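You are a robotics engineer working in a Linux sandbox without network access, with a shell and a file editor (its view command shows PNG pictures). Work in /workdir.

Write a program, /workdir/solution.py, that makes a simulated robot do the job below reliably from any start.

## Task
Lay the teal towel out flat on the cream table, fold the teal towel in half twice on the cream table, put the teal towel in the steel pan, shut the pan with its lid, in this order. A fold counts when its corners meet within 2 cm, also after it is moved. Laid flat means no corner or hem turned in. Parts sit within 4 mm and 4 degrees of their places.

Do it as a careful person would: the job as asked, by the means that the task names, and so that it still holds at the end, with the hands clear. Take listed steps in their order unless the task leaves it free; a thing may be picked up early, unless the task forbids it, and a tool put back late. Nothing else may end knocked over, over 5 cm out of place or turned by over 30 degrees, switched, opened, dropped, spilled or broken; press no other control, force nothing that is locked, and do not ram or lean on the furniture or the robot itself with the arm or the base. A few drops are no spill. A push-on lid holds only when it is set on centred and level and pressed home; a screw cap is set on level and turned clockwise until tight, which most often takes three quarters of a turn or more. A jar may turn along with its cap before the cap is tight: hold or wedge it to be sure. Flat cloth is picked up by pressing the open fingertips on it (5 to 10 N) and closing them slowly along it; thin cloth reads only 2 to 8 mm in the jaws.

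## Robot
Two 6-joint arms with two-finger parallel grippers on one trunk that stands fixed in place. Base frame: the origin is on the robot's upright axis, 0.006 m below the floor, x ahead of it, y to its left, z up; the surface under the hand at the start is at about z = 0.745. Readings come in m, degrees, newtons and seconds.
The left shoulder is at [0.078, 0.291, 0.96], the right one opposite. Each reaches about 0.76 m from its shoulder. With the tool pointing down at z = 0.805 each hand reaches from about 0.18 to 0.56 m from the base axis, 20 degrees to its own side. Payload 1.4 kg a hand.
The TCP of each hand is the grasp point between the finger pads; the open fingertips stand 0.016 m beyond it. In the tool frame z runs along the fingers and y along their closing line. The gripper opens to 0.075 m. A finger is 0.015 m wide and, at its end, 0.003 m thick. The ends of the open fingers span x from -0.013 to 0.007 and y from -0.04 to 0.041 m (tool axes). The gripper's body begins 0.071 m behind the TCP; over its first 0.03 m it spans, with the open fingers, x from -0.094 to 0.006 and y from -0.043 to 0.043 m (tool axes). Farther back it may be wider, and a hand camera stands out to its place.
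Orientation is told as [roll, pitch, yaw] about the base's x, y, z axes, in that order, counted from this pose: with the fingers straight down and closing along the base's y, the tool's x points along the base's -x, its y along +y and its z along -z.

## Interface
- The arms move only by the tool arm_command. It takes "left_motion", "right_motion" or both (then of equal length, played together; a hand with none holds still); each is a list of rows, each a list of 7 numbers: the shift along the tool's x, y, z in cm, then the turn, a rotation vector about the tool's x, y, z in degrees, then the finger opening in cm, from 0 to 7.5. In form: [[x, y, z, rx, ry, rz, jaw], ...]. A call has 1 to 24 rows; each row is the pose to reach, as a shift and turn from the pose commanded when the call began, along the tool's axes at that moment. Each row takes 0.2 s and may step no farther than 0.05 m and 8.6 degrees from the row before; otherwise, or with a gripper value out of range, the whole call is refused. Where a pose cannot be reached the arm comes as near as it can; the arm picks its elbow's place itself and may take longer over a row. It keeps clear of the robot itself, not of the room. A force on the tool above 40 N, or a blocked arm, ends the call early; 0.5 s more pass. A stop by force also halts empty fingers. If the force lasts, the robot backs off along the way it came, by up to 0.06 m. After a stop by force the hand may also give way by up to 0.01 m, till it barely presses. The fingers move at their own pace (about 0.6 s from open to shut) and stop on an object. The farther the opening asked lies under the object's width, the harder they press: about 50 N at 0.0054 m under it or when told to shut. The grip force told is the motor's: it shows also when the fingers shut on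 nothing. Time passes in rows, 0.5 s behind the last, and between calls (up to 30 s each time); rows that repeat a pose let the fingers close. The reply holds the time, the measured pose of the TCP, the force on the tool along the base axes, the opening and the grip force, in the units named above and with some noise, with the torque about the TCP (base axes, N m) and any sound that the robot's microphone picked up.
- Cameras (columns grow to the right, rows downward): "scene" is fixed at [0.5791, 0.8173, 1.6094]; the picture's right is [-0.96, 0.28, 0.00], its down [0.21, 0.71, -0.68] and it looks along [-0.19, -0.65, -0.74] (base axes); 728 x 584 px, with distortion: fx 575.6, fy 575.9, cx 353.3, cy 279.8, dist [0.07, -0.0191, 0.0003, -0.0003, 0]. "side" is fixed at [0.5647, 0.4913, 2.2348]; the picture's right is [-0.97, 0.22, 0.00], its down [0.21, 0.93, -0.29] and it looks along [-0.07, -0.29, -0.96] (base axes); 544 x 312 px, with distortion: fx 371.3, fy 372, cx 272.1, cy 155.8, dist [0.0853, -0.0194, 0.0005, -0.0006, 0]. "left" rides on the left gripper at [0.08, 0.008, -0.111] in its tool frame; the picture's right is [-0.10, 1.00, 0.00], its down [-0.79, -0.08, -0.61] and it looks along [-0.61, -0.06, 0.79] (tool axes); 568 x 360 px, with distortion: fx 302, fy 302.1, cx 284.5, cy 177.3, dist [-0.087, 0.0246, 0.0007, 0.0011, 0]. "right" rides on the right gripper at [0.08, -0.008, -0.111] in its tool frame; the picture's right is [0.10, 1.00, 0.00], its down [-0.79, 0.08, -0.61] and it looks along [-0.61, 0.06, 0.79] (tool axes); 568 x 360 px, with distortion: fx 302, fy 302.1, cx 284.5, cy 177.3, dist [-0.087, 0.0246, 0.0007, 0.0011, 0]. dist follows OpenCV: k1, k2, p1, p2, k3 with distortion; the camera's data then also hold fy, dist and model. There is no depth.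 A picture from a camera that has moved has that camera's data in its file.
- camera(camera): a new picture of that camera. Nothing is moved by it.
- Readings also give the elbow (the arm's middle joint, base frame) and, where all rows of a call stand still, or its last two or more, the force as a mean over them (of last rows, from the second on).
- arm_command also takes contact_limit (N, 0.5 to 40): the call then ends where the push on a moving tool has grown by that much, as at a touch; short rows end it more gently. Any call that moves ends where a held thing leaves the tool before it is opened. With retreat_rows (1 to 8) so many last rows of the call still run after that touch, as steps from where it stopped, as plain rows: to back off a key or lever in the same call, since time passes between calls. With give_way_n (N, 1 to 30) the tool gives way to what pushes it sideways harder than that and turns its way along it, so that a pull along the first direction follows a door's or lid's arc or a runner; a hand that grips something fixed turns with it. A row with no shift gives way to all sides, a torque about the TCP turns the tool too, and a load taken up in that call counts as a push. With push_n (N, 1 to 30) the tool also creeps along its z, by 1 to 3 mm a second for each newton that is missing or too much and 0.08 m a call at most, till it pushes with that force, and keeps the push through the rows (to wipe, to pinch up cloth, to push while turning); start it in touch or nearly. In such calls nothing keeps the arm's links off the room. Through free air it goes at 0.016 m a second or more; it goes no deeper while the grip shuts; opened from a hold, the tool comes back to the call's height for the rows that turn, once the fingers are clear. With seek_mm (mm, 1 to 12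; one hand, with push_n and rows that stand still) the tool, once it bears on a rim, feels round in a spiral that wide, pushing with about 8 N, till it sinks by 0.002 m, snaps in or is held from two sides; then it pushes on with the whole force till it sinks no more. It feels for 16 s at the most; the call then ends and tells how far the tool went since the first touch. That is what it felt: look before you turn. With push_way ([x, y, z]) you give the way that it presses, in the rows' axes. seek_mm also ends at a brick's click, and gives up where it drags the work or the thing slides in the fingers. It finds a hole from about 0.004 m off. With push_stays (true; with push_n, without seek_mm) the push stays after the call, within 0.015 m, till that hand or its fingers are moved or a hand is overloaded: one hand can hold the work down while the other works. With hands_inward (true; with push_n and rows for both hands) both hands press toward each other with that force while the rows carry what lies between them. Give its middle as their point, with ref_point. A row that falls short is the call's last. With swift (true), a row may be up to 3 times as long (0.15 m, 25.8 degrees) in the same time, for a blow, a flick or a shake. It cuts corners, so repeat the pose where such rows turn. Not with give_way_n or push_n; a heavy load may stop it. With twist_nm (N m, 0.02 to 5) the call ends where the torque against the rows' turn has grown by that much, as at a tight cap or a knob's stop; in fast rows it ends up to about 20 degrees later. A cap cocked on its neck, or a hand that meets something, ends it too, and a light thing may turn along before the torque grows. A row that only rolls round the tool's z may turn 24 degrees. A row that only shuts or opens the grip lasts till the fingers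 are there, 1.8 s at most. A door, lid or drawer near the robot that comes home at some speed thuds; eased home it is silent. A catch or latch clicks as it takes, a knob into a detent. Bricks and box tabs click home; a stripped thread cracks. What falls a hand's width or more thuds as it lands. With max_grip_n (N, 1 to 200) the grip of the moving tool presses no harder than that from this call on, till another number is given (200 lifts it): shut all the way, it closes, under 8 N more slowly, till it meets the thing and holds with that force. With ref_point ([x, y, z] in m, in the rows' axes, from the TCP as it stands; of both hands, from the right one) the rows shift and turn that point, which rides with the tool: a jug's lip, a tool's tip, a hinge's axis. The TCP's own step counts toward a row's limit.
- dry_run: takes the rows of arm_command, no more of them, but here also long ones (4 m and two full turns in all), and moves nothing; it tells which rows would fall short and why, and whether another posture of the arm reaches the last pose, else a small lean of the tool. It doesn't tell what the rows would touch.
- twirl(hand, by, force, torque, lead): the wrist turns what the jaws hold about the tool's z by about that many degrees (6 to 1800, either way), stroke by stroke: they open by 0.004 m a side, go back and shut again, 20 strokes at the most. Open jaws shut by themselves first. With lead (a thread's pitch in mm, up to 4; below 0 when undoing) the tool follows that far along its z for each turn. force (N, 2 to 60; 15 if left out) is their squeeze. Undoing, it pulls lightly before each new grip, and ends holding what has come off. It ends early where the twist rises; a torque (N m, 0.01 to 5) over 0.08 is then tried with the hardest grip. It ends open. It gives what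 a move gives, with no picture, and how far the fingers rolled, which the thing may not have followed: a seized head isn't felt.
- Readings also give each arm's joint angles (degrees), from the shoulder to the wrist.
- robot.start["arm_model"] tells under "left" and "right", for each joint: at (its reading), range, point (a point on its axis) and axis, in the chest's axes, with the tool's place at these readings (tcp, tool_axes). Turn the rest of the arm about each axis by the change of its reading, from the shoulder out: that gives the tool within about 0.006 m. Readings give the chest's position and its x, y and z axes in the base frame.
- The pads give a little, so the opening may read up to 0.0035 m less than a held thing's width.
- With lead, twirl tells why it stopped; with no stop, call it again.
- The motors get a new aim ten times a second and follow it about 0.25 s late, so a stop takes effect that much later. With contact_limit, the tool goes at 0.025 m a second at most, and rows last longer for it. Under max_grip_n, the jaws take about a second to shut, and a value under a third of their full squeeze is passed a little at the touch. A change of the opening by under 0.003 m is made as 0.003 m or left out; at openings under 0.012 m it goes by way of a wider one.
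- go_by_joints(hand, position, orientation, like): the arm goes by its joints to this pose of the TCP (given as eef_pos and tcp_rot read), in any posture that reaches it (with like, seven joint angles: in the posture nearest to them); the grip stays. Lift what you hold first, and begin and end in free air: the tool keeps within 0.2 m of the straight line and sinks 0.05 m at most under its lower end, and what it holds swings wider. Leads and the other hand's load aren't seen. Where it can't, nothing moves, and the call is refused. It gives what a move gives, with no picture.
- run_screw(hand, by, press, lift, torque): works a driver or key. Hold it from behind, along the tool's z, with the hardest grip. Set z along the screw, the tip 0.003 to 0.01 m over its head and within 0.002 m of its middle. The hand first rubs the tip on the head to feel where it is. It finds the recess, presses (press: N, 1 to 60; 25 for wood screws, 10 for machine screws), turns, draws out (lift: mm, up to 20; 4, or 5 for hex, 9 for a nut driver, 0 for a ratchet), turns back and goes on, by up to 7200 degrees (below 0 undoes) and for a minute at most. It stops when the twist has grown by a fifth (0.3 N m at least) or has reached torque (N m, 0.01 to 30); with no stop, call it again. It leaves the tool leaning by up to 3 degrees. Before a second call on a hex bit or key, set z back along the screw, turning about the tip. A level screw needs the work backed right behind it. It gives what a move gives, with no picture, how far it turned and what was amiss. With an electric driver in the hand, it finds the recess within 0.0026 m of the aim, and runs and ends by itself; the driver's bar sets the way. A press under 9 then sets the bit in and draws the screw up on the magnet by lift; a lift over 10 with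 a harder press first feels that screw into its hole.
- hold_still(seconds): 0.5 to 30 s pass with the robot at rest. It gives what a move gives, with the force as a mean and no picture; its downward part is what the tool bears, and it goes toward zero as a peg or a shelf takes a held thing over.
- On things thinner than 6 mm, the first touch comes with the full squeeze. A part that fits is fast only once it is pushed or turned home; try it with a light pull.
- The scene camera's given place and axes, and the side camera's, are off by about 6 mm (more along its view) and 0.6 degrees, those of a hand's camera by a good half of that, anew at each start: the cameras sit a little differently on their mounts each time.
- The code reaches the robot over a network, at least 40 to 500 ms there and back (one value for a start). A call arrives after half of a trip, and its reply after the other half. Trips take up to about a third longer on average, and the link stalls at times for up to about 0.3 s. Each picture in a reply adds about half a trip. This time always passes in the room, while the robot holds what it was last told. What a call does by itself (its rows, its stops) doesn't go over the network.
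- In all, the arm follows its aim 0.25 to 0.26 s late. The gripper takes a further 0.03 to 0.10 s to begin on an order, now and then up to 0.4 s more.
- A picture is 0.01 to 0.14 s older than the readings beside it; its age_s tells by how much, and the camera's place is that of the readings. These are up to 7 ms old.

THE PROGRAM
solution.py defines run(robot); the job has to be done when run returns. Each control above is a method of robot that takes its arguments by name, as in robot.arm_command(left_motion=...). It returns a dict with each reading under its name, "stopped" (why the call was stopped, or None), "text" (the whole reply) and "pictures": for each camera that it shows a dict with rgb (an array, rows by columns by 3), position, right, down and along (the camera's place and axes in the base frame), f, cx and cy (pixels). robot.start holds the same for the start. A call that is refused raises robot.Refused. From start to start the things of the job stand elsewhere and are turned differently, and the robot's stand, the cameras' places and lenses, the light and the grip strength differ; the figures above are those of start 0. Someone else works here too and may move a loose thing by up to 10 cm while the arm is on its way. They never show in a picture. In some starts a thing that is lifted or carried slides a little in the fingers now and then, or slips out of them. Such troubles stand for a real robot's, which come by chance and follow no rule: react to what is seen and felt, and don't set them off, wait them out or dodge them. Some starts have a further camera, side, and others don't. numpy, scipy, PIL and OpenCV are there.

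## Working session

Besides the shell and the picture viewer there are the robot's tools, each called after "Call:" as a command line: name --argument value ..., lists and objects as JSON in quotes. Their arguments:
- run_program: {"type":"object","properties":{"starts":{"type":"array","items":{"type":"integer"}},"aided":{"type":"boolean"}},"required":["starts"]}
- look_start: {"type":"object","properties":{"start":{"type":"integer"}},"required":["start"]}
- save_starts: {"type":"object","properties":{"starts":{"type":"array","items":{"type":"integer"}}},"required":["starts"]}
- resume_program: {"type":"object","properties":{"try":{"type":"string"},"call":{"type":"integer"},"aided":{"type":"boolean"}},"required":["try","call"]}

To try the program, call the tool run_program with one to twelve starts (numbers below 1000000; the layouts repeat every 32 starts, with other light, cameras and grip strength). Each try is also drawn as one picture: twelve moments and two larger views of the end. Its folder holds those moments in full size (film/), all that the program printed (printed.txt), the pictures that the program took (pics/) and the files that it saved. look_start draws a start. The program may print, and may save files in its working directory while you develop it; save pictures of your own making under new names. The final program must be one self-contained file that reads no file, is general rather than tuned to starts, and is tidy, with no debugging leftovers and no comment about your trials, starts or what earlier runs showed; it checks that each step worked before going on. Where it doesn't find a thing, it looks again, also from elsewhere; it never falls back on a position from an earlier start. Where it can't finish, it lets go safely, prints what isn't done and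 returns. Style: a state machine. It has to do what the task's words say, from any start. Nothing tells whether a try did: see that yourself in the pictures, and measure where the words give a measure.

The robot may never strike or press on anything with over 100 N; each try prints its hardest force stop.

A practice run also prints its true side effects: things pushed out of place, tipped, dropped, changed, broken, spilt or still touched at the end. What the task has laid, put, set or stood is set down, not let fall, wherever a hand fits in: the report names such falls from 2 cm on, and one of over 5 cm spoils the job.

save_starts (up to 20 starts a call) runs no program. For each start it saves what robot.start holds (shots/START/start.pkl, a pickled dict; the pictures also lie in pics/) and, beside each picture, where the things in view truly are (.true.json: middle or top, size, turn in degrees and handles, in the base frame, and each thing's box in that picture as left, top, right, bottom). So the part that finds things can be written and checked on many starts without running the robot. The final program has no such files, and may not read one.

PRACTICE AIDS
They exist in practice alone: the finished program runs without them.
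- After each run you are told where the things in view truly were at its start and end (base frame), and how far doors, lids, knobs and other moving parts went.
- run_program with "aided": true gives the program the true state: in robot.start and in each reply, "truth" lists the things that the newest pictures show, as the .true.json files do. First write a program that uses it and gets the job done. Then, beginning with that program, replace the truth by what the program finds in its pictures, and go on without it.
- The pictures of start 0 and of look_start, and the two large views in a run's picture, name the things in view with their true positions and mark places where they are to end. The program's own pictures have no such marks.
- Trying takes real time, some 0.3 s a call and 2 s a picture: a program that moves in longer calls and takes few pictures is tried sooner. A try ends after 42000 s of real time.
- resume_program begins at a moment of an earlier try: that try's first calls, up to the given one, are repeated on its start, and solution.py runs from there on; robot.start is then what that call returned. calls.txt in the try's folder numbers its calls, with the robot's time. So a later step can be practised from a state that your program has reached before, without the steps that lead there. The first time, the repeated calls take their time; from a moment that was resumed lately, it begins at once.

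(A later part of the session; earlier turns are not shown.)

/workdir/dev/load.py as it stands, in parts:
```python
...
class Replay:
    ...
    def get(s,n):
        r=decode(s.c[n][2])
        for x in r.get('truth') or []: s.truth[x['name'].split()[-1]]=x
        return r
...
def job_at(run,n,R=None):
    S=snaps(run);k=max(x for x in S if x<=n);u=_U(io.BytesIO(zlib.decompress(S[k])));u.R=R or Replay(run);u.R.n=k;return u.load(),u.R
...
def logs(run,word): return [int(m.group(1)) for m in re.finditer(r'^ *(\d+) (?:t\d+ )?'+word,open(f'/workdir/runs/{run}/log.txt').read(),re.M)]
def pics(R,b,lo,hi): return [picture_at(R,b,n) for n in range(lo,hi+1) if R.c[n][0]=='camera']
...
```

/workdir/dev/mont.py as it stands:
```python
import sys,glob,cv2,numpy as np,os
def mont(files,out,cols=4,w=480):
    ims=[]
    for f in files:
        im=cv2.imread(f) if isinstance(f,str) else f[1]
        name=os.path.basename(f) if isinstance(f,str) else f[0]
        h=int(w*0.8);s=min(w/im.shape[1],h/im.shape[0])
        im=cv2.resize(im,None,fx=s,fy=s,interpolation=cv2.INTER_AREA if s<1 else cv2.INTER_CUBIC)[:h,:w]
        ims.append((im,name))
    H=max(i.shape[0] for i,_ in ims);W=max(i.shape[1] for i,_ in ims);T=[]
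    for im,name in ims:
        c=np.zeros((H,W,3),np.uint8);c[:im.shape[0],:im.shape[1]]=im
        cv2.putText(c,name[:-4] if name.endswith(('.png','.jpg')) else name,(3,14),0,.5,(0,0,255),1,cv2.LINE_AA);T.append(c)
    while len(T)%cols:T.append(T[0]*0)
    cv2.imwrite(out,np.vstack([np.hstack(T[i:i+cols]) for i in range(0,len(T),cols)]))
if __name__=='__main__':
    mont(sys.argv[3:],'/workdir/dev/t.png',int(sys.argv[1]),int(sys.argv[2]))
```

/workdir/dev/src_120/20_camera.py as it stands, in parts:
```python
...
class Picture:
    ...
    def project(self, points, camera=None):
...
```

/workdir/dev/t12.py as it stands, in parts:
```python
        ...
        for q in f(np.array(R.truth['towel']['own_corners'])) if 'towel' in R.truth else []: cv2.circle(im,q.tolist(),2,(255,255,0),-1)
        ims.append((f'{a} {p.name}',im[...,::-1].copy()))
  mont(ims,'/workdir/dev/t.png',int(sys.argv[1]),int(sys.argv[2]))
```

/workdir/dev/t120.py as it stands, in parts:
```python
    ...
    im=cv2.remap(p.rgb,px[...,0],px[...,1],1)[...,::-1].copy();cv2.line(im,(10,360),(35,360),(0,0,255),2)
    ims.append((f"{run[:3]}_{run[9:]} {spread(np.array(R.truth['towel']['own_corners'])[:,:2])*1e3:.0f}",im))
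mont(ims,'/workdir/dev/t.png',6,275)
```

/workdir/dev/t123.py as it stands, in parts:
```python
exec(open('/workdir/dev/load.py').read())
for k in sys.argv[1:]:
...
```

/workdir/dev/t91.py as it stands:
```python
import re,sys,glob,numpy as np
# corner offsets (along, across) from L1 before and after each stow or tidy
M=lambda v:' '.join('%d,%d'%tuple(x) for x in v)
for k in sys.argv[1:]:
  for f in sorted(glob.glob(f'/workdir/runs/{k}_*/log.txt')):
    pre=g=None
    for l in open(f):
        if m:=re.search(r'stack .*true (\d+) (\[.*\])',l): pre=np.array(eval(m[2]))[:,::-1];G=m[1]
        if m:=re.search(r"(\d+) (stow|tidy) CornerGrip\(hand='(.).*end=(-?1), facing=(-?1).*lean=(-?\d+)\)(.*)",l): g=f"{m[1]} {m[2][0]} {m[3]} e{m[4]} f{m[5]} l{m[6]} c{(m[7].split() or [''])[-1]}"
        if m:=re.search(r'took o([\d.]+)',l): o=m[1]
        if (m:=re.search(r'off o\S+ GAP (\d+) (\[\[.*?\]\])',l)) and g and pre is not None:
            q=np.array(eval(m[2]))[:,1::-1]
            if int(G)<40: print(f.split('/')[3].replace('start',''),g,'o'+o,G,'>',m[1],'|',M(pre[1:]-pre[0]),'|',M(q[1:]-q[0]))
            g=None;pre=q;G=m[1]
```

Call:
run_program --starts '[73,85,89,205,105,213,102,103,104,106,107,108]' --aided true

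```text
start 73: the program ran to its end; ended at 2402 s after 1323 calls; force stops 2, the hardest at 49 N; side effects: towel lid is still touched; picture: runs/120_start73/film.png
truly, at the start (base frame, m): teal towel middle [0.303, -0.24, 0.761], its own corners [[0.405, -0.224, 0.742], [0.269, -0.318, 0.742], [0.343, -0.305, 0.775], [0.249, -0.098, 0.742]], 25% lying open; cream table top [0.392, -0.294, 0.739], turned -138.0 degrees; steel pan top [0.095, -0.549, 0.743], turned -156.0 degrees; steel pan middle [0.095, -0.549, 0.769], turned -156.0 degrees; clear pan lid middle [0.614, 0.031, 0.759], turned 129.0 degrees
truly, at the end (base frame, m): teal towel middle [0.105, -0.581, 0.758], its own corners [[0.088, -0.706, 0.764], [0.096, -0.697, 0.773], [0.087, -0.686, 0.778], [0.087, -0.708, 0.746]], 25% lying open; cream table top [0.392, -0.294, 0.739], turned -138.0 degrees; steel pan top [0.095, -0.549, 0.743], turned -156.0 degrees; steel pan middle [0.095, -0.549, 0.769], turned -156.0 degrees; clear pan lid middle [0.257, -0.213, 0.828], turned -96.0 degrees

start 85: the program ran to its end; ended at 2304 s after 1384 calls; force stops 0; side effects: none; picture: runs/120_start85/film.png
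truly, at the start (base frame, m): teal towel middle [0.375, -0.329, 0.76], its own corners [[0.482, -0.347, 0.743], [0.324, -0.393, 0.741], [0.391, -0.377, 0.796], [0.366, -0.183, 0.741]], 26% lying open; cream table top [0.44, -0.412, 0.738], turned -138.0 degrees; steel pan top [0.119, -0.654, 0.742], turned 73.0 degrees; steel pan middle [0.119, -0.654, 0.768], turned 73.0 degrees; clear pan lid middle [0.648, -0.107, 0.758], turned 59.0 degrees
truly, at the end (base frame, m): teal towel middle [0.373, -0.188, 0.75], its own corners [[0.409, -0.073, 0.765], [0.416, -0.075, 0.745], [0.405, -0.073, 0.746], [0.421, -0.064, 0.761]], 27% lying open; cream table top [0.44, -0.412, 0.738], turned -138.0 degrees; steel pan top [0.119, -0.654, 0.742], turned 73.0 degrees; steel pan middle [0.119, -0.654, 0.768], turned 73.0 degrees; clear pan lid middle [0.624, 0.077, 0.758], turned 43.0 degrees

start 89: the program ran to its end; ended at 2366 s after 1278 calls; force stops 2, the hardest at 45 N; side effects: none; picture: runs/120_start89/film.png
truly, at the start (base frame, m): teal towel middle [0.34, 0.313, 0.772], its own corners [[0.427, 0.368, 0.754], [0.335, 0.225, 0.752], [0.412, 0.258, 0.767], [0.233, 0.418, 0.752]], 25% lying open; cream table top [0.473, 0.337, 0.749], turned -76.0 degrees; steel pan top [0.468, -0.051, 0.753], turned -113.0 degrees; steel pan middle [0.468, -0.051, 0.779], turned -113.0 degrees; clear pan lid middle [0.347, 0.722, 0.769], turned -178.0 degrees
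truly, at the end (base frame, m): teal towel middle [0.303, 0.293, 0.769], its own corners [[0.375, 0.429, 0.752], [0.203, 0.169, 0.756], [0.291, 0.193, 0.752], [0.418, 0.4, 0.752]], 28% lying open; cream table top [0.473, 0.337, 0.749], turned -76.0 degrees; steel pan top [0.537, -0.111, 0.753], turned -111.0 degrees; steel pan middle [0.537, -0.111, 0.779], turned -111.0 degrees; clear pan lid middle [0.186, 0.777, 0.769], turned 106.0 degrees

start 205: the program ran to its end; ended at 2419 s after 1471 calls; force stops 0; side effects: none; picture: runs/120_start205/film.png
truly, at the start (base frame, m): teal towel middle [0.353, 0.217, 0.761], its own corners [[0.412, 0.307, 0.744], [0.4, 0.16, 0.749], [0.417, 0.211, 0.787], [0.212, 0.268, 0.741]], 26% lying open; cream table top [0.456, 0.194, 0.738], turned -58.0 degrees; steel pan top [0.645, -0.089, 0.742], turned 147.0 degrees; steel pan middle [0.645, -0.089, 0.768], turned 147.0 degrees; clear pan lid middle [0.207, 0.462, 0.758], turned 24.0 degrees
truly, at the end (base frame, m): teal towel middle [0.691, -0.038, 0.755], its own corners [[0.701, -0.17, 0.75], [0.7, -0.161, 0.745], [0.682, -0.154, 0.745], [0.704, -0.162, 0.757]], 26% lying open; cream table top [0.456, 0.194, 0.738], turned -58.0 degrees; steel pan top [0.689, -0.035, 0.742], turned 146.0 degrees; steel pan middle [0.689, -0.035, 0.768], turned 146.0 degrees; clear pan lid middle [0.362, 0.068, 0.758], turned -4.0 degrees

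start 105: the program ran to its end; ended at 2443 s after 1335 calls; force stops 7, the hardest at 49 N; side effects: towel lid is still touched; picture: runs/120_start105/film.png
truly, at the start (base frame, m): teal towel middle [0.303, -0.24, 0.758], its own corners [[0.405, -0.224, 0.739], [0.269, -0.318, 0.738], [0.343, -0.305, 0.772], [0.249, -0.098, 0.739]], 25% lying open; cream table top [0.392, -0.294, 0.736], turned -138.0 degrees; steel pan top [0.095, -0.549, 0.74], turned -156.0 degrees; steel pan middle [0.095, -0.549, 0.766], turned -156.0 degrees; clear pan lid middle [0.614, 0.031, 0.756], turned 129.0 degrees
truly, at the end (base frame, m): teal towel middle [0.093, -0.568, 0.751], its own corners [[0.061, -0.681, 0.762], [0.078, -0.694, 0.743], [0.073, -0.695, 0.749], [0.068, -0.696, 0.756]], 27% lying open; cream table top [0.392, -0.294, 0.736], turned -138.0 degrees; steel pan top [0.092, -0.544, 0.74], turned -157.0 degrees; steel pan middle [0.092, -0.544, 0.766], turned -157.0 degrees; clear pan lid middle [0.27, -0.189, 0.82], turned -90.0 degrees

start 213: the program ran to its end; ended at 2232 s after 1287 calls; force stops 0; side effects: none; picture: runs/120_start213/film.png
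truly, at the start (base frame, m): teal towel middle [0.375, -0.329, 0.758], its own corners [[0.482, -0.347, 0.742], [0.324, -0.393, 0.739], [0.391, -0.377, 0.795], [0.366, -0.183, 0.739]], 26% lying open; cream table top [0.44, -0.412, 0.736], turned -138.0 degrees; steel pan top [0.119, -0.654, 0.74], turned 73.0 degrees; steel pan middle [0.119, -0.654, 0.766], turned 73.0 degrees; clear pan lid middle [0.648, -0.107, 0.756], turned 59.0 degrees
truly, at the end (base frame, m): teal towel middle [0.391, -0.215, 0.752], its own corners [[0.474, -0.267, 0.774], [0.425, -0.086, 0.74], [0.416, -0.087, 0.745], [0.399, -0.064, 0.748]], 29% lying open; cream table top [0.44, -0.412, 0.736], turned -138.0 degrees; steel pan top [0.119, -0.654, 0.74], turned 73.0 degrees; steel pan middle [0.119, -0.654, 0.766], turned 73.0 degrees; clear pan lid middle [0.624, 0.076, 0.756], turned 44.0 degrees

start 102: the program ran to its end; ended at 2023 s after 1174 calls; force stops 0; side effects: none; picture: runs/120_start102/film.png
truly, at the start (base frame, m): teal towel middle [0.452, 0.002, 0.761], its own corners [[0.545, 0.065, 0.745], [0.479, -0.074, 0.75], [0.476, -0.018, 0.802], [0.341, 0.095, 0.741]], 26% lying open; cream table top [0.543, 0.015, 0.738], turned -87.0 degrees; steel pan top [0.47, -0.426, 0.742], turned 12.0 degrees; steel pan middle [0.47, -0.426, 0.768], turned 12.0 degrees; clear pan lid middle [0.508, 0.463, 0.758], turned -61.0 degrees
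truly, at the end (base frame, m): teal towel middle [0.462, -0.414, 0.756], its own corners [[0.382, -0.321, 0.77], [0.373, -0.335, 0.745], [0.373, -0.325, 0.752], [0.373, -0.322, 0.758]], 25% lying open; cream table top [0.543, 0.015, 0.738], turned -87.0 degrees; steel pan top [0.465, -0.414, 0.742], turned 11.0 degrees; steel pan middle [0.465, -0.414, 0.768], turned 11.0 degrees; clear pan lid middle [0.466, -0.413, 0.81], turned -169.0 degrees

start 103: the program ran to its end; ended at 2068 s after 1014 calls; force stops 0; side effects: none; picture: runs/120_start103/film.png
truly, at the start (base frame, m): teal towel middle [0.386, -0.153, 0.761], its own corners [[0.486, -0.11, 0.746], [0.371, -0.227, 0.743], [0.387, -0.162, 0.804], [0.295, -0.033, 0.743]], 29% lying open; cream table top [0.479, -0.13, 0.74], turned -104.0 degrees; steel pan top [0.418, -0.47, 0.744], turned 159.0 degrees; steel pan middle [0.418, -0.47, 0.77], turned 159.0 degrees; clear pan lid middle [0.438, 0.25, 0.76], turned 63.0 degrees
truly, at the end (base frame, m): teal towel middle [0.441, -0.014, 0.755], its own corners [[0.547, -0.126, 0.743], [0.403, 0.012, 0.757], [0.399, 0.175, 0.749], [0.366, -0.068, 0.743]], 39% lying open; cream table top [0.479, -0.13, 0.74], turned -104.0 degrees; steel pan top [0.418, -0.47, 0.744], turned 159.0 degrees; steel pan middle [0.418, -0.47, 0.77], turned 159.0 degrees; clear pan lid middle [0.433, 0.407, 0.76], turned 71.0 degrees

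start 104: the program ran to its end; ended at 2238 s after 1250 calls; force stops 0; side effects: none; picture: runs/120_start104/film.png
truly, at the start (base frame, m): teal towel middle [0.359, 0.004, 0.77], its own corners [[0.449, 0.057, 0.751], [0.354, -0.08, 0.75], [0.424, -0.041, 0.773], [0.253, 0.111, 0.75]], 25% lying open; cream table top [0.524, 0.01, 0.747], turned -84.0 degrees; steel pan top [0.532, -0.296, 0.751], turned 1.0 degrees; steel pan middle [0.532, -0.296, 0.777], turned 1.0 degrees; clear pan lid middle [0.536, 0.353, 0.767], turned 111.0 degrees
truly, at the end (base frame, m): teal towel middle [0.536, -0.308, 0.771], its own corners [[0.487, -0.177, 0.754], [0.49, -0.171, 0.758], [0.481, -0.184, 0.766], [0.502, -0.309, 0.753]], 23% lying open; cream table top [0.524, 0.01, 0.747], turned -84.0 degrees; steel pan top [0.532, -0.296, 0.751], turned 1.0 degrees; steel pan middle [0.532, -0.296, 0.777], turned 1.0 degrees; clear pan lid middle [0.474, 0.529, 0.767], turned 96.0 degrees

start 106: the program ran to its end; ended at 2386 s after 1341 calls; force stops 0; side effects: none; picture: runs/120_start106/film.png
truly, at the start (base frame, m): teal towel middle [0.45, -0.056, 0.759], its own corners [[0.546, -0.01, 0.741], [0.435, -0.139, 0.739], [0.512, -0.107, 0.761], [0.357, 0.064, 0.74]], 25% lying open; cream table top [0.555, -0.038, 0.737], turned -96.0 degrees; steel pan top [0.393, -0.463, 0.741], turned -48.0 degrees; steel pan middle [0.393, -0.463, 0.767], turned -48.0 degrees; clear pan lid middle [0.586, 0.321, 0.757], turned -63.0 degrees
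truly, at the end (base frame, m): teal towel middle [0.445, 0.037, 0.755], its own corners [[0.385, 0.164, 0.74], [0.442, -0.136, 0.74], [0.484, -0.077, 0.739], [0.383, 0.168, 0.757]], 30% lying open; cream table top [0.555, -0.038, 0.737], turned -96.0 degrees; steel pan top [0.393, -0.463, 0.741], turned -48.0 degrees; steel pan middle [0.393, -0.463, 0.767], turned -48.0 degrees; clear pan lid middle [0.451, 0.485, 0.757], turned 86.0 degrees

start 107: the program ran to its end; ended at 2063 s after 1208 calls; force stops 3, the hardest at 40 N; side effects: none; picture: runs/120_start107/film.png
truly, at the start (base frame, m): teal towel middle [0.391, -0.135, 0.766], its own corners [[0.479, -0.072, 0.751], [0.402, -0.22, 0.747], [0.45, -0.175, 0.788], [0.278, -0.04, 0.747]], 26% lying open; cream table top [0.468, -0.144, 0.744], turned -99.0 degrees; steel pan top [0.409, -0.467, 0.748], turned 40.0 degrees; steel pan middle [0.409, -0.467, 0.774], turned 40.0 degrees; clear pan lid middle [0.476, 0.196, 0.764], turned -138.0 degrees
truly, at the end (base frame, m): teal towel middle [0.354, 0.07, 0.76], its own corners [[0.368, 0.012, 0.748], [0.44, 0.191, 0.747], [0.379, -0.028, 0.754], [0.33, -0.14, 0.747]], 41% lying open; cream table top [0.468, -0.144, 0.744], turned -99.0 degrees; steel pan top [0.409, -0.467, 0.748], turned 40.0 degrees; steel pan middle [0.409, -0.467, 0.774], turned 40.0 degrees; clear pan lid middle [0.374, 0.391, 0.764], turned -99.0 degrees

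start 108: the program ran to its end; ended at 1067 s after 533 calls; force stops 0; side effects: none; picture: runs/120_start108/film.png
truly, at the start (base frame, m): teal towel middle [0.359, 0.009, 0.765], its own corners [[0.448, 0.074, 0.751], [0.373, -0.072, 0.747], [0.388, -0.008, 0.81], [0.244, 0.102, 0.747]], 28% lying open; cream table top [0.509, 0.016, 0.744], turned -89.0 degrees; steel pan top [0.5, -0.321, 0.748], turned -63.0 degrees; steel pan middle [0.5, -0.321, 0.774], turned -63.0 degrees; clear pan lid middle [0.411, 0.368, 0.764], turned 151.0 degrees
truly, at the end (base frame, m): teal towel middle [0.502, -0.318, 0.76], its own corners [[0.45, -0.424, 0.778], [0.445, -0.429, 0.751], [0.445, -0.437, 0.759], [0.439, -0.435, 0.763]], 26% lying open; cream table top [0.509, 0.016, 0.744], turned -89.0 degrees; steel pan top [0.5, -0.325, 0.748], turned -65.0 degrees; steel pan middle [0.5, -0.325, 0.774], turned -65.0 degrees; clear pan lid middle [0.498, -0.324, 0.816], turned 115.0 degrees
```

```bash
cd /workdir; r=$(ls runs | tail -1 | cut -c1-3); python3 dev/brief.py $r; python3 dev/t91.py $r
```

```text
73: cal cs cs I(0.25) G t t S.41 h t S.51 flap L@203.38 I(1.0) F1@222 I(3,0) F2@260<2,1>o4.6<5,4>d[3,4] I(14) cf<16n8l9c0/14> stow@308o10.7(16)(207) cp(0.24) I(0.24) G t t S.45 flap L@449.39 I(0.5) G t S.51 flap L@549.37 I(1.0) F1@566 I(-2,4) F2@604<0,1>o4.6<2,7>d[2,-1] I(15) cf<12n0l2c0/15> stow@653o11.9(15)(22) cp(22)<17n0l-c0/22> fetch_lid fetch_lid shut_pan@708 !764:bear_down free_lid !791:guide free_lid fetch_lid !817:find free_lid fetch_lid !842:find free_lid fetch_lid !867:find free_lid fetch_lid !892:find free_lid fetch_lid !917:find free_lid fetch_lid !942:find free_lid fetch_lid !967:find free_lid fetch_lid !992:find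 free_lid fetch_lid !1017:find free_lid fetch_lid !1042:find free_lid fetch_lid !1067:find free_lid fetch_lid !1092:find free_lid fetch_lid !1117:find free_lid fetch_lid !1142:find free_lid fetch_lid !1167:find free_lid fetch_lid !1192:find free_lid fetch_lid !1217:find free_lid fetch_lid !1242:find free_lid fetch_lid !1267:find free_lid fetch_lid !1292:find free_lid fetch_lid !1317:find
85: cal cs cs cs I(0.26) G t t S.42 h t S.44 h t S.44 h t S.48 flap L@274.35 I(0.96) hem L@342.37 I(1.0) F1@357 I(-14,-29) F2@395<10,No>o3.9<20,1>d[2,-8] I(25) cf<25n1l0c0/25> I(25) G t t S.46 flap L@541.28 !544:lay_out cs I(0.33) G t S.51 flap L@631.41 I(1.0) F1@650 I(8,4) F2@687<1,No>o3.7<8,7>d[1,4] I(0.31) G t S.52 flap L@789 !790:guide cs I(0.44) G t S.48 flap L@884.37 I(1.0) sm I(1.0) F1@911 I(2,4) F2@948<4,No>o4.1<3,3>d[1,9] I(14) cf<20n0l6c0/14> I(14) G t t S.42 h t S.50 flap L@1164.36 I(0.98) sm I(1.0) hem !1193:travel cs I(1.0) G t S.49 flap L@1275.38 I(1.0) sm I(1.0) F1@1302 I(-12,0) F2@1339<12,No>o3.5o4.6<10,4>d[2,-3] I(18)
89: cal cs cs I(0.25) G t t S.41 h t S.37 h !193:travel cs I(0.21) G t t S.37 h !278:travel cs I(0.22) G t t S.44 h t S.48 flap L@420 !421:guide cs I(0.35) G t t S.46 flap !516:grip_pose cs I(0.35) G t S.49 flap L@601.41 I !614:travel cs I(0.71) hem L@657.39 I(1.0) F1@674 I(0,2) F2@711<4,No>o4.2<2,2>d[2,0] I(13) cf<11n0l11c0/13> stow@755 drag(13) I(13) cf<11n1l7c0/13> stow@779o14.0(9)(112) cp(0.27) I(0.27) G t t S.47 flap L@913.38 I(1.0) F1@929 I(3,-17) F2@965<1,No>o4.2<16,1>d[4,-8] I(0.27) G t t S.40 h t S.47 flap L@1160.40 I(0.98) sm I(0.99) hem L@1222.37 I(0.99) sm I(1.0) F1@1247 !1261:edge cs I(0.28)
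102: cal cs cs I(0.26) G t t S.44 h t S.49 flap L@214.35 I(1.0) F1@228 I(9,-9) F2@264<9,0>o4.3<3,9>d[4,1] I(19) cf<20n9l16c0/19> I(19) G t t S.49 flap L@452.34 I(0.8) hem L@489.37 I(1.0) F1@505 I(-1,5) F2@541<1,5>o4.1<2,2>d[3,-2] I(0.3) G t t S.41 h t S.42 h t S.44 h t S.49 flap L@840.35 I(0.92) sm I(0.94) hem L@903.34 I(1.0) F1@917 I(1,7) F2@956<9,7>o4.3<2,1>d[1,-1] I(16) cf<15n0l7c0/16> stow@1004 drag(15) I(15) cf<14n1l6c0/15> stow@1027o13.5(13)(16) cp(16)<6n3l-c0/16> fetch_lid fetch_lid shut_pan@1084 check_lid [1, 1, 42] 0.0 tilt 0 GAP 17
103: cal cs cs I(0.29) G t t S.42 h t S.51 flap L@187.38 I(1.0) F1@204 I(3,6) F2@239<2,4>o4.0<2,9>d[5,3] I(0.3) G t t S.43 h t S.40 h t S.46 flap L@476.36 I(0.88) sm I(0.93) hem L@524.38 I(0.9) sm I(0.94) hem L@577.38 I(0.98) sm I(1.0) hem L@631.38 I(0.96) sm I(1.0) G t t S.49 flap L@754.38 I(1.0) F1@770 I(7,8) F2@805<11,9>o2.6o2.8o4.1<3,9>d[5,3] I(23) cf<33n1l15c0/23> I(23) G t t S.49 flap L@976.38 !983:guide cs cs I(0.39)
104: cal cs cs I(0.25) G t t S.40 h t S.42 h t S.49 flap L@231.39 I(1.0) F1@248 I(3,6) F2@285<3,6>o4.1<2,3>d[-1,0] I(19) cf<20n2l4c0/19> I(19) G t t t S.38 h t S.42 h t S.40 !514:stretch cs I(0,0) G t t S !597:guide cs I(-18,0) G t !629:guide cs I(-18,0) G t t S.42 h t S.40 h t S.46 flap L@819.39 I(0.97) F1@836 I(-6,5) F2@872<5,8>o4.1<4,2>d[2,-4] I(15) cf<15n6l0c0/15> stow@920 drag(12) I(12) cf<12n5l3c0/12> stow@944o13.3(11)(172) cp(0.27) I(0.27) G t t S.51 flap L@1085.37 I(1.0) F1@1101 I(1,2) F2@1138<1,1>o4.1<3,5>d[0,1] I(19) cf<19n1l5c0/19> stow@1186 drag(15) I(15) cf<16n2l2c0/15> stow@1210o11.6(14)(139) cp(0.23) I(0.23)
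105: cal cs cs I(0.25) G t t S.48 flap L@153.38 I(0.91) hem L@191.38 I(1.0) sm I(1.0) hem L@242.38 I(0.99) sm I(1.0) hem !270:grip_pose cs I(1.0) G t t S.48 flap L@378.38 I(1.0) F1@394 I(6,0) G t t S !528:tighten cs I(0.29) G t t S.47 flap L@664.39 I(0.97) sm I(1.0) hem L@716.38 I(0.96) hem L@757.38 I(1.0) F1@773 I(1,0) F2@810<1,1>o4.2<1,4>d[5,-1] I(14) cf<11n6l0c0/14> stow@857o15.7(11)(22) cp(22)<19n3l-c0/22> fetch_lid fetch_lid shut_pan@912 !963:bear_down free_lid !987:guide free_lid !1013:grasp free_lid !1038:guide free_lid fetch_lid !1091:sink free_lid fetch_lid !1144:sink free_lid fetch_lid !1197:sink free_lid fetch_lid !1250:sink free_lid fetch_lid !1282:sink free_lid fetch_lid !1335:sink
106: cal cs cs I(0.25) G t t S.45 flap L@176.32 I(0.95) hem L@230.38 I(1.0) sm I(1.0) hem L@295.37 I(0.98) sm I(1.0) F1@320 I(-12,0) F2@357<9,21> unf L@398.38 I(0.98) sm I(1.0) hem L@462.38 I(1.0) F1@478 I(8,-11) F2@513<10,0>o4.2<2,10>d[3,-3] I(19) cf<19n7l9c0/19> stow@560 drag(18) I(18) cf<21n8l11c0/18> I(18) G t t S.39 h t S.39 h t S.49 flap L@800.41 I(0.88) sm I(0.9) hem L@857.38 I(1.0) sm I(1.0) hem L@910 !912:tighten cs I(0.35) G t t S.48 flap L@1024.34 I(0.63) G t S.43 h t S !1110:guide cs I(0.33) G t t S.39 h t S.39 h t S.41 h t S.44 !1326:stretch cs I(0.3)
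107: cal cs !47:guide cs cs I(0.26) G t t S.49 flap L@172.36 I(0.96) sm I(0.99) F1@197 I(-2,7) G t S.52 flap L@303.39 I(1.0) F1@320 I(4,2) G t t S.48 flap L@467.39 I(0.93) sm I(0.95) hem L@520 !521:guide cs I(0.38) G t t S.51 flap L@633.37 I(1.0) F1@649 I(1,13) F2@684<0,2>o3.5Jo3.7Jo2.7 !731:take_end I(3,13) F2@743<1,5>o3.0o3.0o3.0 !788:take_end I(5,13) unf L@837.37 I(0.99) sm I(1.0) hem L@885.38 I(0.99) sm I(1.0) F1@911 I(8,6) F2@946<1,15> unf L@988.37 I(0.99) sm I(1.0) hem L@1037.38 I(0.99) sm I(1.0) F1@1063 I(5,8) F2@1098<1,12>o4.0Jo4.0<3,8>d[1,0] I(0.28) G t t !1194:guide cs I(0.41)
108: cal cs cs I(0.28) G t t S !124:guide cs I(0.35) G t t S.45 flap L@257.33 I(0.98) sm I(1.0) F1@282 I(5,7) F2@318<3,10>o4.0<1,11>d[2,3] I(18) cf<17n2l8c0/18> stow@366 drag(16) I(16) cf<16n1l12c0/16> stow@390o13.6(17)(16) cp(16)<17n5l-c0/16> fetch_lid fetch_lid shut_pan@447 check_lid [-2, 1, 42] 0.0 tilt 0 GAP 16
205: cal cs cs I(0.26) G t t S.49 flap L@177.36 I(1.0) F1@192 I(5,3) F2@228<1,No>o4.3<2,5>d[2,8] I(17) cf<13n1l16c0/17> stow@272 drag(18) I(18) cf<12n1l13c0/18> stow@295o14.4(13)(25) cp(25)<12n1l-c0/25> fetch_lid fetch_lid shut_pan@352 !567:shut free_lid fetch_lid shut_pan@583 fetch_lid fetch_lid fetch_lid fetch_lid fetch_lid fetch_lid fetch_lid fetch_lid fetch_lid fetch_lid fetch_lid fetch_lid fetch_lid fetch_lid fetch_lid fetch_lid fetch_lid fetch_lid fetch_lid fetch_lid fetch_lid fetch_lid fetch_lid fetch_lid fetch_lid fetch_lid fetch_lid fetch_lid fetch_lid fetch_lid fetch_lid fetch_lid fetch_lid fetch_lid fetch_lid fetch_lid fetch_lid fetch_lid fetch_lid fetch_lid fetch_lid fetch_lid fetch_lid fetch_lid fetch_lid fetch_lid fetch_lid fetch_lid fetch_lid fetch_lid fetch_lid fetch_lid fetch_lid fetch_lid fetch_lid fetch_lid fetch_lid fetch_lid fetch_lid
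213: cal cs cs I(0.26) G t t S.41 h t S.45 flap L@189.29 !192:lay_out cs cs I(0.37) G t S.48 flap L@301.36 I(1.0) F1@317 I(1,0) F2@354<3,No>o3.8<2,2>d[1,0] I(37) G t t S.45 flap L@502.38 I(0.84) hem L@543.38 I(0.84) G t S.45 flap L@624.37 I(1.0) sm I(1.0) F1@650 I(-6,-1) F2@687<1,No>o3.8<5,1>d[0,-6] I(26) G t t S.50 flap L@817.38 I(1.0) F1@834 I(-13,-16) F2@871<18,No> unf L@898.38 I(1.0) F1@914 I(34,-21) F2@950<21,No> unf L@977.39 I(1.0) F1@994 I(-12,-2) F2@1033<3,No>o3.8<7,7>d[4,-6] I(0.34) G t t S.36 h t S.48 flap L@1191.37 I(1.0) sm I(1.0) F1@1217 I(-13,6) F2@1254<8,No>o3.8<6,0>d[2,-6] I(0.29)
120_102 1029 s r e-1 f-1 l0 c0 o13.5 15 > 16 | 6,2 6,5 -5,-5 | 10,-2 13,-2 12,-11
120_104 946 s r e-1 f-1 l-5 c5 o13.3 12 > 172 | 4,-6 1,-2 -6,-11 | 167,19 169,24 171,16
120_104 1212 s r e-1 f-1 l-10 c10 o11.6 15 > 139 | 2,2 7,1 -7,-2 | 132,12 138,9 125,18
120_105 859 s r e1 f1 l0 c20 o15.7 14 > 22 | 0,0 -4,5 -14,-2 | -2,6 -3,10 -19,12
120_108 392 s r e-1 f-1 l-10 c10 o13.6 16 > 16 | 2,8 7,6 -5,-4 | 3,7 7,4 -7,-3
120_205 297 s r e-1 f-1 l-5 c20 o14.4 18 > 25 | -2,8 0,15 -13,13 | 5,-20 8,5 -1,3
120_73 310 s r e1 f1 l0 c20 o10.7 14 > 207 | 0,2 -3,8 -14,2 | 194,73 201,49 193,61
120_73 655 s r e1 f1 l0 c20 o11.9 15 > 22 | 0,4 -4,1 -14,-2 | -1,-3 -7,-13 -20,-9
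120_89 781 s r e-1 f-1 l-5 c5 o14.0 13 > 112 | 0,0 2,8 -7,0 | 110,-4 112,7 109,1
```

```bash
cd /workdir; for s in 103 105 106 107 85; do echo == $s; grep -A1 "shape.*\(open \(1.0\|0.9[89]\)\|gaps\)" runs/120_start$s/log.txt | grep -v "^--" | sed -e 's/ \[\[.*//' -e 's/^ *//' -e 's/, /,/g' | paste - - | cut -c1-175; done
```

```text
== 103
204 shape [426,3] yaw 1 area 0.131 size [303,450] w [290,293] l [441,442] ang [99,106,101,94] rag 9 | open 1.0	204 t407 FOLD_ONCE 
239 shape [389,-44] yaw 0 area 0.068 size [158,460] w [145,148] l [454,450] ang [107,106,82,95] rag 11 | gaps [3,0,6] [6,-2,8] at	239 t483 FOLD_AGAIN 
593 shape [502,-31] yaw -2 area 0.127 size [297,461] w [291,250] l [439,448] ang [91,104,106,107] rag 16 | open 0.98	593 t1200 SMOOTH 
603 shape [492,-34] yaw -1 area 0.130 size [299,473] w [294,264] l [444,457] ang [94,101,109,102] rag 20 | open 1.0	603 t1227 TAKE_HEM 
657 shape [488,-14] yaw 2 area 0.129 size [297,457] w [274,291] l [444,420] ang [128,103,104,109] rag 11 | open 1.0	657 t1349 GRAB 
770 shape [423,-1] yaw 0 area 0.131 size [303,452] w [288,293] l [447,433] ang [110,101,97,101] rag 10 | open 1.0	770 t1581 FOLD_ONCE 
805 shape [390,-61] yaw -2 area 0.068 size [159,471] w [144,151] l [457,446] ang [108,118,68,106] rag 13 | gaps [7,0,5] [8,-1,5] at	805 t1657 FOLD_AGAIN 
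== 105
207 shape [415,-193] yaw -0 area 0.131 size [305,451] w [296,285] l [441,427] ang [101,101,94,144] rag 12 | open 1.0	207 t353 SMOOTH 
217 shape [438,-187] yaw -2 area 0.132 size [301,454] w [293,284] l [443,440] ang [98,105,98,139] rag 12 | open 1.0	217 t375 TAKE_HEM 
258 shape [492,-194] yaw 4 area 0.127 size [295,454] w [279,287] l [443,424] ang [134,97,100,100] rag 13 | open 0.99	258 t444 SMOOTH 
268 shape [478,-196] yaw 2 area 0.133 size [303,450] w [289,293] l [445,438] ang [123,101,100,99] rag 8 | open 1.0	268 t466 TAKE_HEM 
284 shape [478,-196] yaw 2 area 0.133 size [302,450] w [289,293] l [445,438] ang [123,100,100,98] rag 8 | open 1.0	284 t496 GRAB 
394 shape [412,-195] yaw 0 area 0.132 size [304,450] w [298,294] l [444,433] ang [100,100,92,111] rag 8 | open 1.0	394 t674 FOLD_ONCE 
431 shape [378,-179] yaw -1 area 0.069 size [176,454] w [167,158] l [441,442] ang [99,98,82,110] rag 23 | gaps [6,-1,6] [0,1,6] at	431 t742 GRAB 
691 shape [416,-203] yaw -5 area 0.131 size [302,457] w [296,257] l [449,442] ang [98,98,106,141] rag 14 | open 1.0	691 t1171 TAKE_HEM 
773 shape [413,-191] yaw -0 area 0.131 size [303,447] w [293,294] l [440,434] ang [107,101,95,105] rag 9 | open 1.0	773 t1310 FOLD_ONCE 
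810 shape [378,-179] yaw 0 area 0.068 size [172,450] w [160,155] l [445,441] ang [108,93,83,115] rag 23 | gaps [1,0,6] [0,1,5] at	810 t1376 FOLD_AGAIN 
== 106
246 shape [519,15] yaw 2 area 0.129 size [300,450] w [284,287] l [431,439] ang [98,134,104,100] rag 13 | open 1.0	246 t424 SMOOTH 
256 shape [508,15] yaw 2 area 0.132 size [298,451] w [285,292] l [436,445] ang [97,138,103,99] rag 10 | open 1.0	256 t446 TAKE_HEM 
310 shape [505,14] yaw 1 area 0.128 size [303,446] w [273,289] l [444,439] ang [98,101,106,104] rag 17 | open 0.98	310 t538 SMOOTH 
320 shape [498,13] yaw 0 area 0.133 size [296,454] w [291,290] l [446,442] ang [107,101,105,110] rag 4 | open 1.0	320 t561 FOLD_ONCE 
357 shape [390,13] yaw -1 area 0.066 size [156,463] w [143,149] l [460,441] ang [115,100,81,106] rag 12 | gaps [-12,4,2] [0,0,0] at	357 t629 FOLD_AGAIN 
414 shape [504,13] yaw 1 area 0.128 size [301,448] w [281,285] l [435,439] ang [109,133,100,100] rag 14 | open 0.98	414 t722 SMOOTH 
424 shape [494,14] yaw 0 area 0.132 size [298,451] w [283,294] l [437,443] ang [114,136,102,98] rag 9 | open 1.0	424 t744 TAKE_HEM 
478 shape [424,17] yaw -1 area 0.132 size [303,453] w [290,289] l [444,437] ang [112,101,106,103] rag 11 | open 1.0	478 t829 FOLD_ONCE 
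513 shape [391,7] yaw -1 area 0.068 size [156,473] w [146,152] l [470,442] ang [104,99,74,106] rag 15 | gaps [8,4,3] [-11,5,9] at	513 t899 FOLD_AGAIN 
873 shape [514,17] yaw 4 area 0.130 size [300,454] w [291,277] l [435,443] ang [102,102,141,89] rag 15 | open 1.0	873 t1538 SMOOTH 
883 shape [503,19] yaw 4 area 0.132 size [297,454] w [293,282] l [439,448] ang [97,106,139,95] rag 10 | open 1.0	883 t1562 TAKE_HEM 
== 107
197 shape [416,4] yaw -2 area 0.129 size [303,445] w [280,290] l [438,441] ang [112,93,111,97] rag 16 | open 0.99	197 t345 FOLD_ONCE 
232 shape [389,-10] yaw -1 area 0.067 size [156,497] w [145,139] l [488,445] ang [106,30,121,114] rag 30 | gaps [-2,0,6] [7,1,9] at	232 t410 GRAB 
320 shape [423,8] yaw 0 area 0.131 size [302,448] w [288,292] l [438,439] ang [103,100,111,98] rag 10 | open 1.0	320 t550 FOLD_ONCE 
355 shape [392,-11] yaw -1 area 0.068 size [156,492] w [147,139] l [484,449] ang [97,43,121,106] rag 28 | gaps [4,2,5] [2,0,7] at	355 t615 GRAB 
649 shape [427,8] yaw 0 area 0.131 size [302,452] w [288,290] l [435,441] ang [96,109,110,106] rag 11 | open 1.0	649 t1099 FOLD_ONCE 
684 shape [391,-24] yaw -1 area 0.066 size [154,463] w [145,131] l [453,445] ang [96,68,138,108] rag 12 | gaps [1,3,6] [13,1,4] at	684 t1165 FOLD_AGAIN 
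743 shape [395,-31] yaw -2 area 0.066 size [152,451] w [140,132] l [442,431] ang [95,103,136,111] rag 12 | gaps [3,2,6] [13,1,4] at	743 t1255 FOLD_AGAIN 
800 shape [395,-32] yaw -3 area 0.066 size [153,450] w [140,132] l [442,432] ang [93,105,138,111] rag 14 | gaps [5,6,7] [13,1,4] at	800 t1339 UNFOLD 
852 shape [518,-7] yaw 2 area 0.129 size [300,456] w [279,289] l [434,448] ang [87,141,97,102] rag 15 | open 0.99	852 t1426 SMOOTH 
862 shape [507,-8] yaw 2 area 0.132 size [298,456] w [280,292] l [439,451] ang [93,136,101,103] rag 12 | open 1.0	862 t1451 TAKE_HEM 
901 shape [414,5] yaw 2 area 0.129 size [303,453] w [276,290] l [442,451] ang [80,121,106,101] rag 14 | open 0.99	901 t1517 SMOOTH 
911 shape [431,5] yaw 3 area 0.133 size [300,456] w [290,294] l [444,451] ang [91,118,97,102] rag 7 | open 1.0	911 t1543 FOLD_ONCE 
946 shape [394,-12] yaw -2 area 0.067 size [156,490] w [149,135] l [478,447] ang [99,26,136,114] rag 27 | gaps [8,5,6] [6,3,6] at	946 t1608 FOLD_AGAIN 
1004 shape [511,-3] yaw 0 area 0.128 size [298,450] w [277,281] l [434,446] ang [86,144,101,104] rag 16 | open 0.99	1004 t1699 SMOOTH 
1014 shape [504,-2] yaw 1 area 0.132 size [297,454] w [280,291] l [439,444] ang [97,142,103,107] rag 11 | open 1.0	1014 t1723 TAKE_HEM 
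1053 shape [412,5] yaw 2 area 0.129 size [305,455] w [279,289] l [437,448] ang [83,130,105,104] rag 13 | open 0.99	1053 t1791 SMOOTH 
1063 shape [433,1] yaw 3 area 0.133 size [300,452] w [289,291] l [442,441] ang [99,115,105,107] rag 6 | open 1.0	1063 t1818 FOLD_ONCE 
1098 shape [390,-25] yaw 0 area 0.067 size [152,474] w [145,124] l [473,445] ang [96,70,101,117] rag 14 | gaps [5,5,7] [8,4,5] at	1098 t1884 FOLD_AGAIN 
== 85
357 shape [534,-286] yaw 16 area 0.132 size [308,464] w [301,289] l [438,455] ang [82,106,99,113] rag 13 | open 1.0	357 t593 FOLD_ONCE 
395 shape [402,-281] yaw 13 area 0.065 size [167,458] w [145,141] l [429,437] ang [125,98,93,107] rag 22 | gaps [-14,8,5] [-29,3,7] at	395 t660 FOLD_AGAIN 
650 shape [436,-288] yaw 11 area 0.130 size [301,447] w [287,292] l [438,437] ang [97,107,94,105] rag 8 | open 1.0	650 t1076 FOLD_ONCE 
687 shape [398,-290] yaw 14 area 0.066 size [156,448] w [133,139] l [436,446] ang [88,117,107,104] rag 12 | gaps [8,-1,8] [4,-4,5] at	687 t1141 FOLD_AGAIN 
901 shape [451,-291] yaw 12 area 0.130 size [298,450] w [284,292] l [441,437] ang [97,109,97,108] rag 7 | open 1.0	901 t1480 SMOOTH 
911 shape [474,-294] yaw 11 area 0.132 size [302,452] w [297,291] l [444,450] ang [79,109,91,105] rag 6 | open 1.0	911 t1504 FOLD_ONCE 
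948 shape [395,-287] yaw 13 area 0.067 size [158,454] w [144,146] l [437,449] ang [80,103,105,109] rag 11 | gaps [2,-2,13] [4,2,5] at	948 t1569 FOLD_AGAIN 
1180 shape [458,-289] yaw 14 area 0.126 size [300,444] w [277,255] l [439,432] ang [105,96,90,135] rag 36 | open 0.98	1180 t1950 SMOOTH 
1190 shape [440,-296] yaw 14 area 0.130 size [304,448] w [291,276] l [441,422] ang [100,95,95,169] rag 20 | open 1.0	1190 t1975 TAKE_HEM 
1207 shape [439,-296] yaw 13 area 0.130 size [304,449] w [291,275] l [441,424] ang [99,95,96,166] rag 21 | open 1.0	1207 t2011 GRAB 
1292 shape [447,-297] yaw 11 area 0.131 size [300,449] w [279,293] l [441,440] ang [101,105,106,99] rag 9 | open 1.0	1292 t2146 SMOOTH 
1302 shape [470,-300] yaw 13 area 0.132 size [300,449] w [291,291] l [438,443] ang [97,106,105,100] rag 5 | open 1.0	1302 t2169 FOLD_ONCE 
1339 shape [391,-284] yaw 14 area 0.065 size [152,456] w [142,133] l [437,439] ang [113,105,111,120] rag 10 | gaps [-12,2,1] [0,0,0] at	1339 t2234 FOLD_AGAIN 
```

```bash
cd /workdir; for s in 85 89 102 103 107 213; do echo == $s; grep  "took 2\|held2\|fold2\|STOP" runs/120_start$s/log.txt | sed -e 's/^ *//' -e 's/, /,/g' | cut -c1-90 | tr '\n' ';' | sed -e 's/;[0-9]* took 2/\n&/g'; echo; done | cut -c1-330
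```

```text
== 85
409 took 2 0.0039 True;409 held2 o3.9 [[36,19,-20],[34,4,-7]];419 fold2 right 20 -40 [425,-87] shift [2,-8] open 0.0039;420 held2 o3.9 [[35,2,-14],[31,1,-7]]
;701 took 2 0.0037 True;701 held2 o3.7 [[22,14,-16],[35,8,-10]];711 fold2 right 20 -40 [421,-89] shift [1,4] open 0.0025;712 held2 o2.5 [[51,138,-170],[36,-5,-9]];STOP 790 row 15 (right hand): the held thing left the tool
;962 took 2 0.0041 True;962 held2 o4.1 [[35,6,-14],[28,9,-12]];972 fold2 right 20 -40 [427,-87] shift [1,9] open 0.0037;973 held2 o3.9 [[36,-8,-7],[29,10,-7]]
;1353 took 2 0.0035 True
;1367 took 2 0.0046 True;1367 held2 o4.6 [[45,23,-18],[33,27,-12]];1377 fold2 right 20 -40 [414,-83] shift [2,-3] open 0.0044;1378 held2 o4.6 [[58,-3,-7],[36,23,6]];
== 89
STOP 421 row 14 (right hand): the held thing left the tool;STOP 612 row 4 (right hand): the force on the tool passed its limit at 45 N (the readings ;STOP 623 ght hand): the force on the tool passed its limit at 44 N (the readings are from 
;725 took 2 0.0042 True;725 held2 o4.2 [[37,-20,4],[42,-10,11]];735 fold2 left 0 -40 [430,152] shift [2,0] open 0.0039;736 held2 o3.9 [[35,-16,8],[49,1,9]]
;979 took 2 0.0042 True;979 held2 o4.2 [[40,-19,-1],[46,-4,6]];990 fold2 left 0 -40 [431,144] shift [4,-8] open 0.0025;991 held2 o2.5 [[57,-136,-109],[49,10,-3]];
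== 102
282 took 2 0.0043 True;282 held2 o4.3 [[41,-19,1],[40,3,14]];292 fold2 left 0 -30 [470,103] shift [4,1] open 0.0043;293 held2 o4.3 [[49,4,4],[43,9,13]];STOP 438 row 1 (left hand): the held thing left the tool
;559 took 2 0.0041 True;559 held2 o4.1 [[30,-20,0],[47,-4,13]];569 fold2 left 0 -30 [455,103] shift [3,-2] open 0.0027;570 held2 o2.7 [[96,-137,-90],[50,6,14]];STOP 877 row 1 (left hand): the held thing left the tool
;974 took 2 0.0043 True;974 held2 o4.3 [[32,-9,0],[42,1,12]];984 fold2 left 0 -30 [461,91] shift [1,-1] open 0.0043;985 held2 o4.3 [[31,-12,8],[45,8,14]];
== 103
256 took 2 0.004 True;256 held2 o4.0 [[38,-19,-8],[29,-21,-4]];266 fold2 left 6 -20 [466,9] shift [5,3] open 0.0028;267 held2 o2.8 [[39,15,-14],[81,-144,-86]];STOP 451 row 1 (left hand): the held thing left the tool
;822 took 2 0.0026 True
;835 took 2 0.0028 True
;847 took 2 0.0041 True;847 held2 o4.1 [[28,-23,-8],[51,-14,4]];858 fold2 left 12 -15 [471,-35] shift [5,3] open 0.004;859 held2 o4.1 [[23,-26,5],[53,0,2]];STOP 983 row 24 (right hand): the held thing left the tool;
== 107
STOP 47 row 9 (left hand): the held thing left the tool;STOP 521 row 5 (right hand): the held thing left the tool;STOP 699 row 8 (left hand): the force on the tool passed its limit at 40 N (the readings a
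;703 took 2 0.0035 False;STOP 714 row 7 (left hand): the force on the tool passed its limit at 40 N (the readings a
;717 took 2 0.0037 False
;729 took 2 0.0027 True
;760 took 2 0.003 True
;773 took 2 0.003 True
;786 took 2 0.003 True;STOP 1113 row 7 (left hand): the force on the tool passed its limit at 40 N (the readings 
;1116 took 2 0.004 False
;1129 took 2 0.004 True;1129 held2 o4.0 [[33,-7,-2],[42,-2,-1]];1140 fold2 left 6 -10 [471,-29] shift [1,0] open 0.0027;1141 held2 o2.7 [[43,-186,-1],[37,9,-6]];STOP 1194 row 9 (right hand): the held thing left the tool;
== 213
368 took 2 0.0038 True;368 held2 o3.8 [[25,10,-12],[32,4,-9]];378 fold2 right 20 -40 [415,-87] shift [1,0] open 0.0026;379 held2 o2.6 [[27,19,-25],[33,-8,-7]]
;701 took 2 0.0038 True;701 held2 o3.8 [[27,15,-13],[33,-5,-7]];711 fold2 right 20 -40 [413,-101] shift [0,-6] open 0.0038;712 held2 o3.8 [[32,6,-9],[27,-14,-8]]
;1047 took 2 0.0038 True;1047 held2 o3.8 [[33,20,-19],[38,7,-17]];1057 fold2 right 20 -40 [409,-84] shift [4,-6] open 0.0026;1058 held2 o2.6 [[94,98,-153],[38,-8,-21]]
;1268 took 2 0.0038 True;1268 held2 o3.8 [[21,21,-17],[34,2,-7]];1278 fold2 right 20 -40 [417,-91] shift [2,-6] open 0.0026;1279 held2 o2.6 [[12,163,-130],[36,-5,-2]];
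```

```bash
cd /workdir; cat > dev/t124.py <<'E'
exec(open('/workdir/dev/load.py').read())
# plan views of the pictures of an inspection, with the true corners
ims=[]
for a in sys.argv[1:]:
    run,e=a.replace('_','_start').split(':');e=int(e);n=max(i for i in logs(run,'INSPECT') if i<e);job,R=job_at(run,n)
    P=pics(R,job.body,n,e);R.get(e);c=np.array(R.truth['towel']['own_corners']);m=np.array(R.truth['towel']['centre'])
    u,v=np.meshgrid(np.arange(.28,-.28,-.001),np.arange(.175,-.175,-.001))
    for p in P[:3]:
        px=p.project(np.stack([m[0]+v,m[1]+u,0*u+job.scene.table_z+.004],-1)).astype(np.float32)
        im=cv2.remap(p.rgb,px[...,0],px[...,1],1)[...,::-1].copy();k=cv2.remap(p.towel,px[...,0],px[...,1],0)
        cv2.drawContours(im,cv2.findContours((k>0).astype(np.uint8),cv2.RETR_LIST,1)[0],-1,(0,255,255),1)
        for q in c: cv2.circle(im,(int(280-1e3*(q[1]-m[1])),int(175-1e3*(q[0]-m[0]))),2,(0,0,255),-1)
        ims.append((f'{a} {p.name}',im))
while len(ims)%3: ims.append(ims[-1])
for t,im in ims: cv2.putText(im,t,(4,14),0,.5,(0,0,255),1)
cv2.imwrite('dev/t.png',np.vstack([np.hstack([x[1] for x in ims[i:i+3]]) for i in range(0,len(ims),3)]))
E
python3 dev/t124.py 120_107:232 120_106:256 120_107:862 120_105:268
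```

```text
(no output)
```

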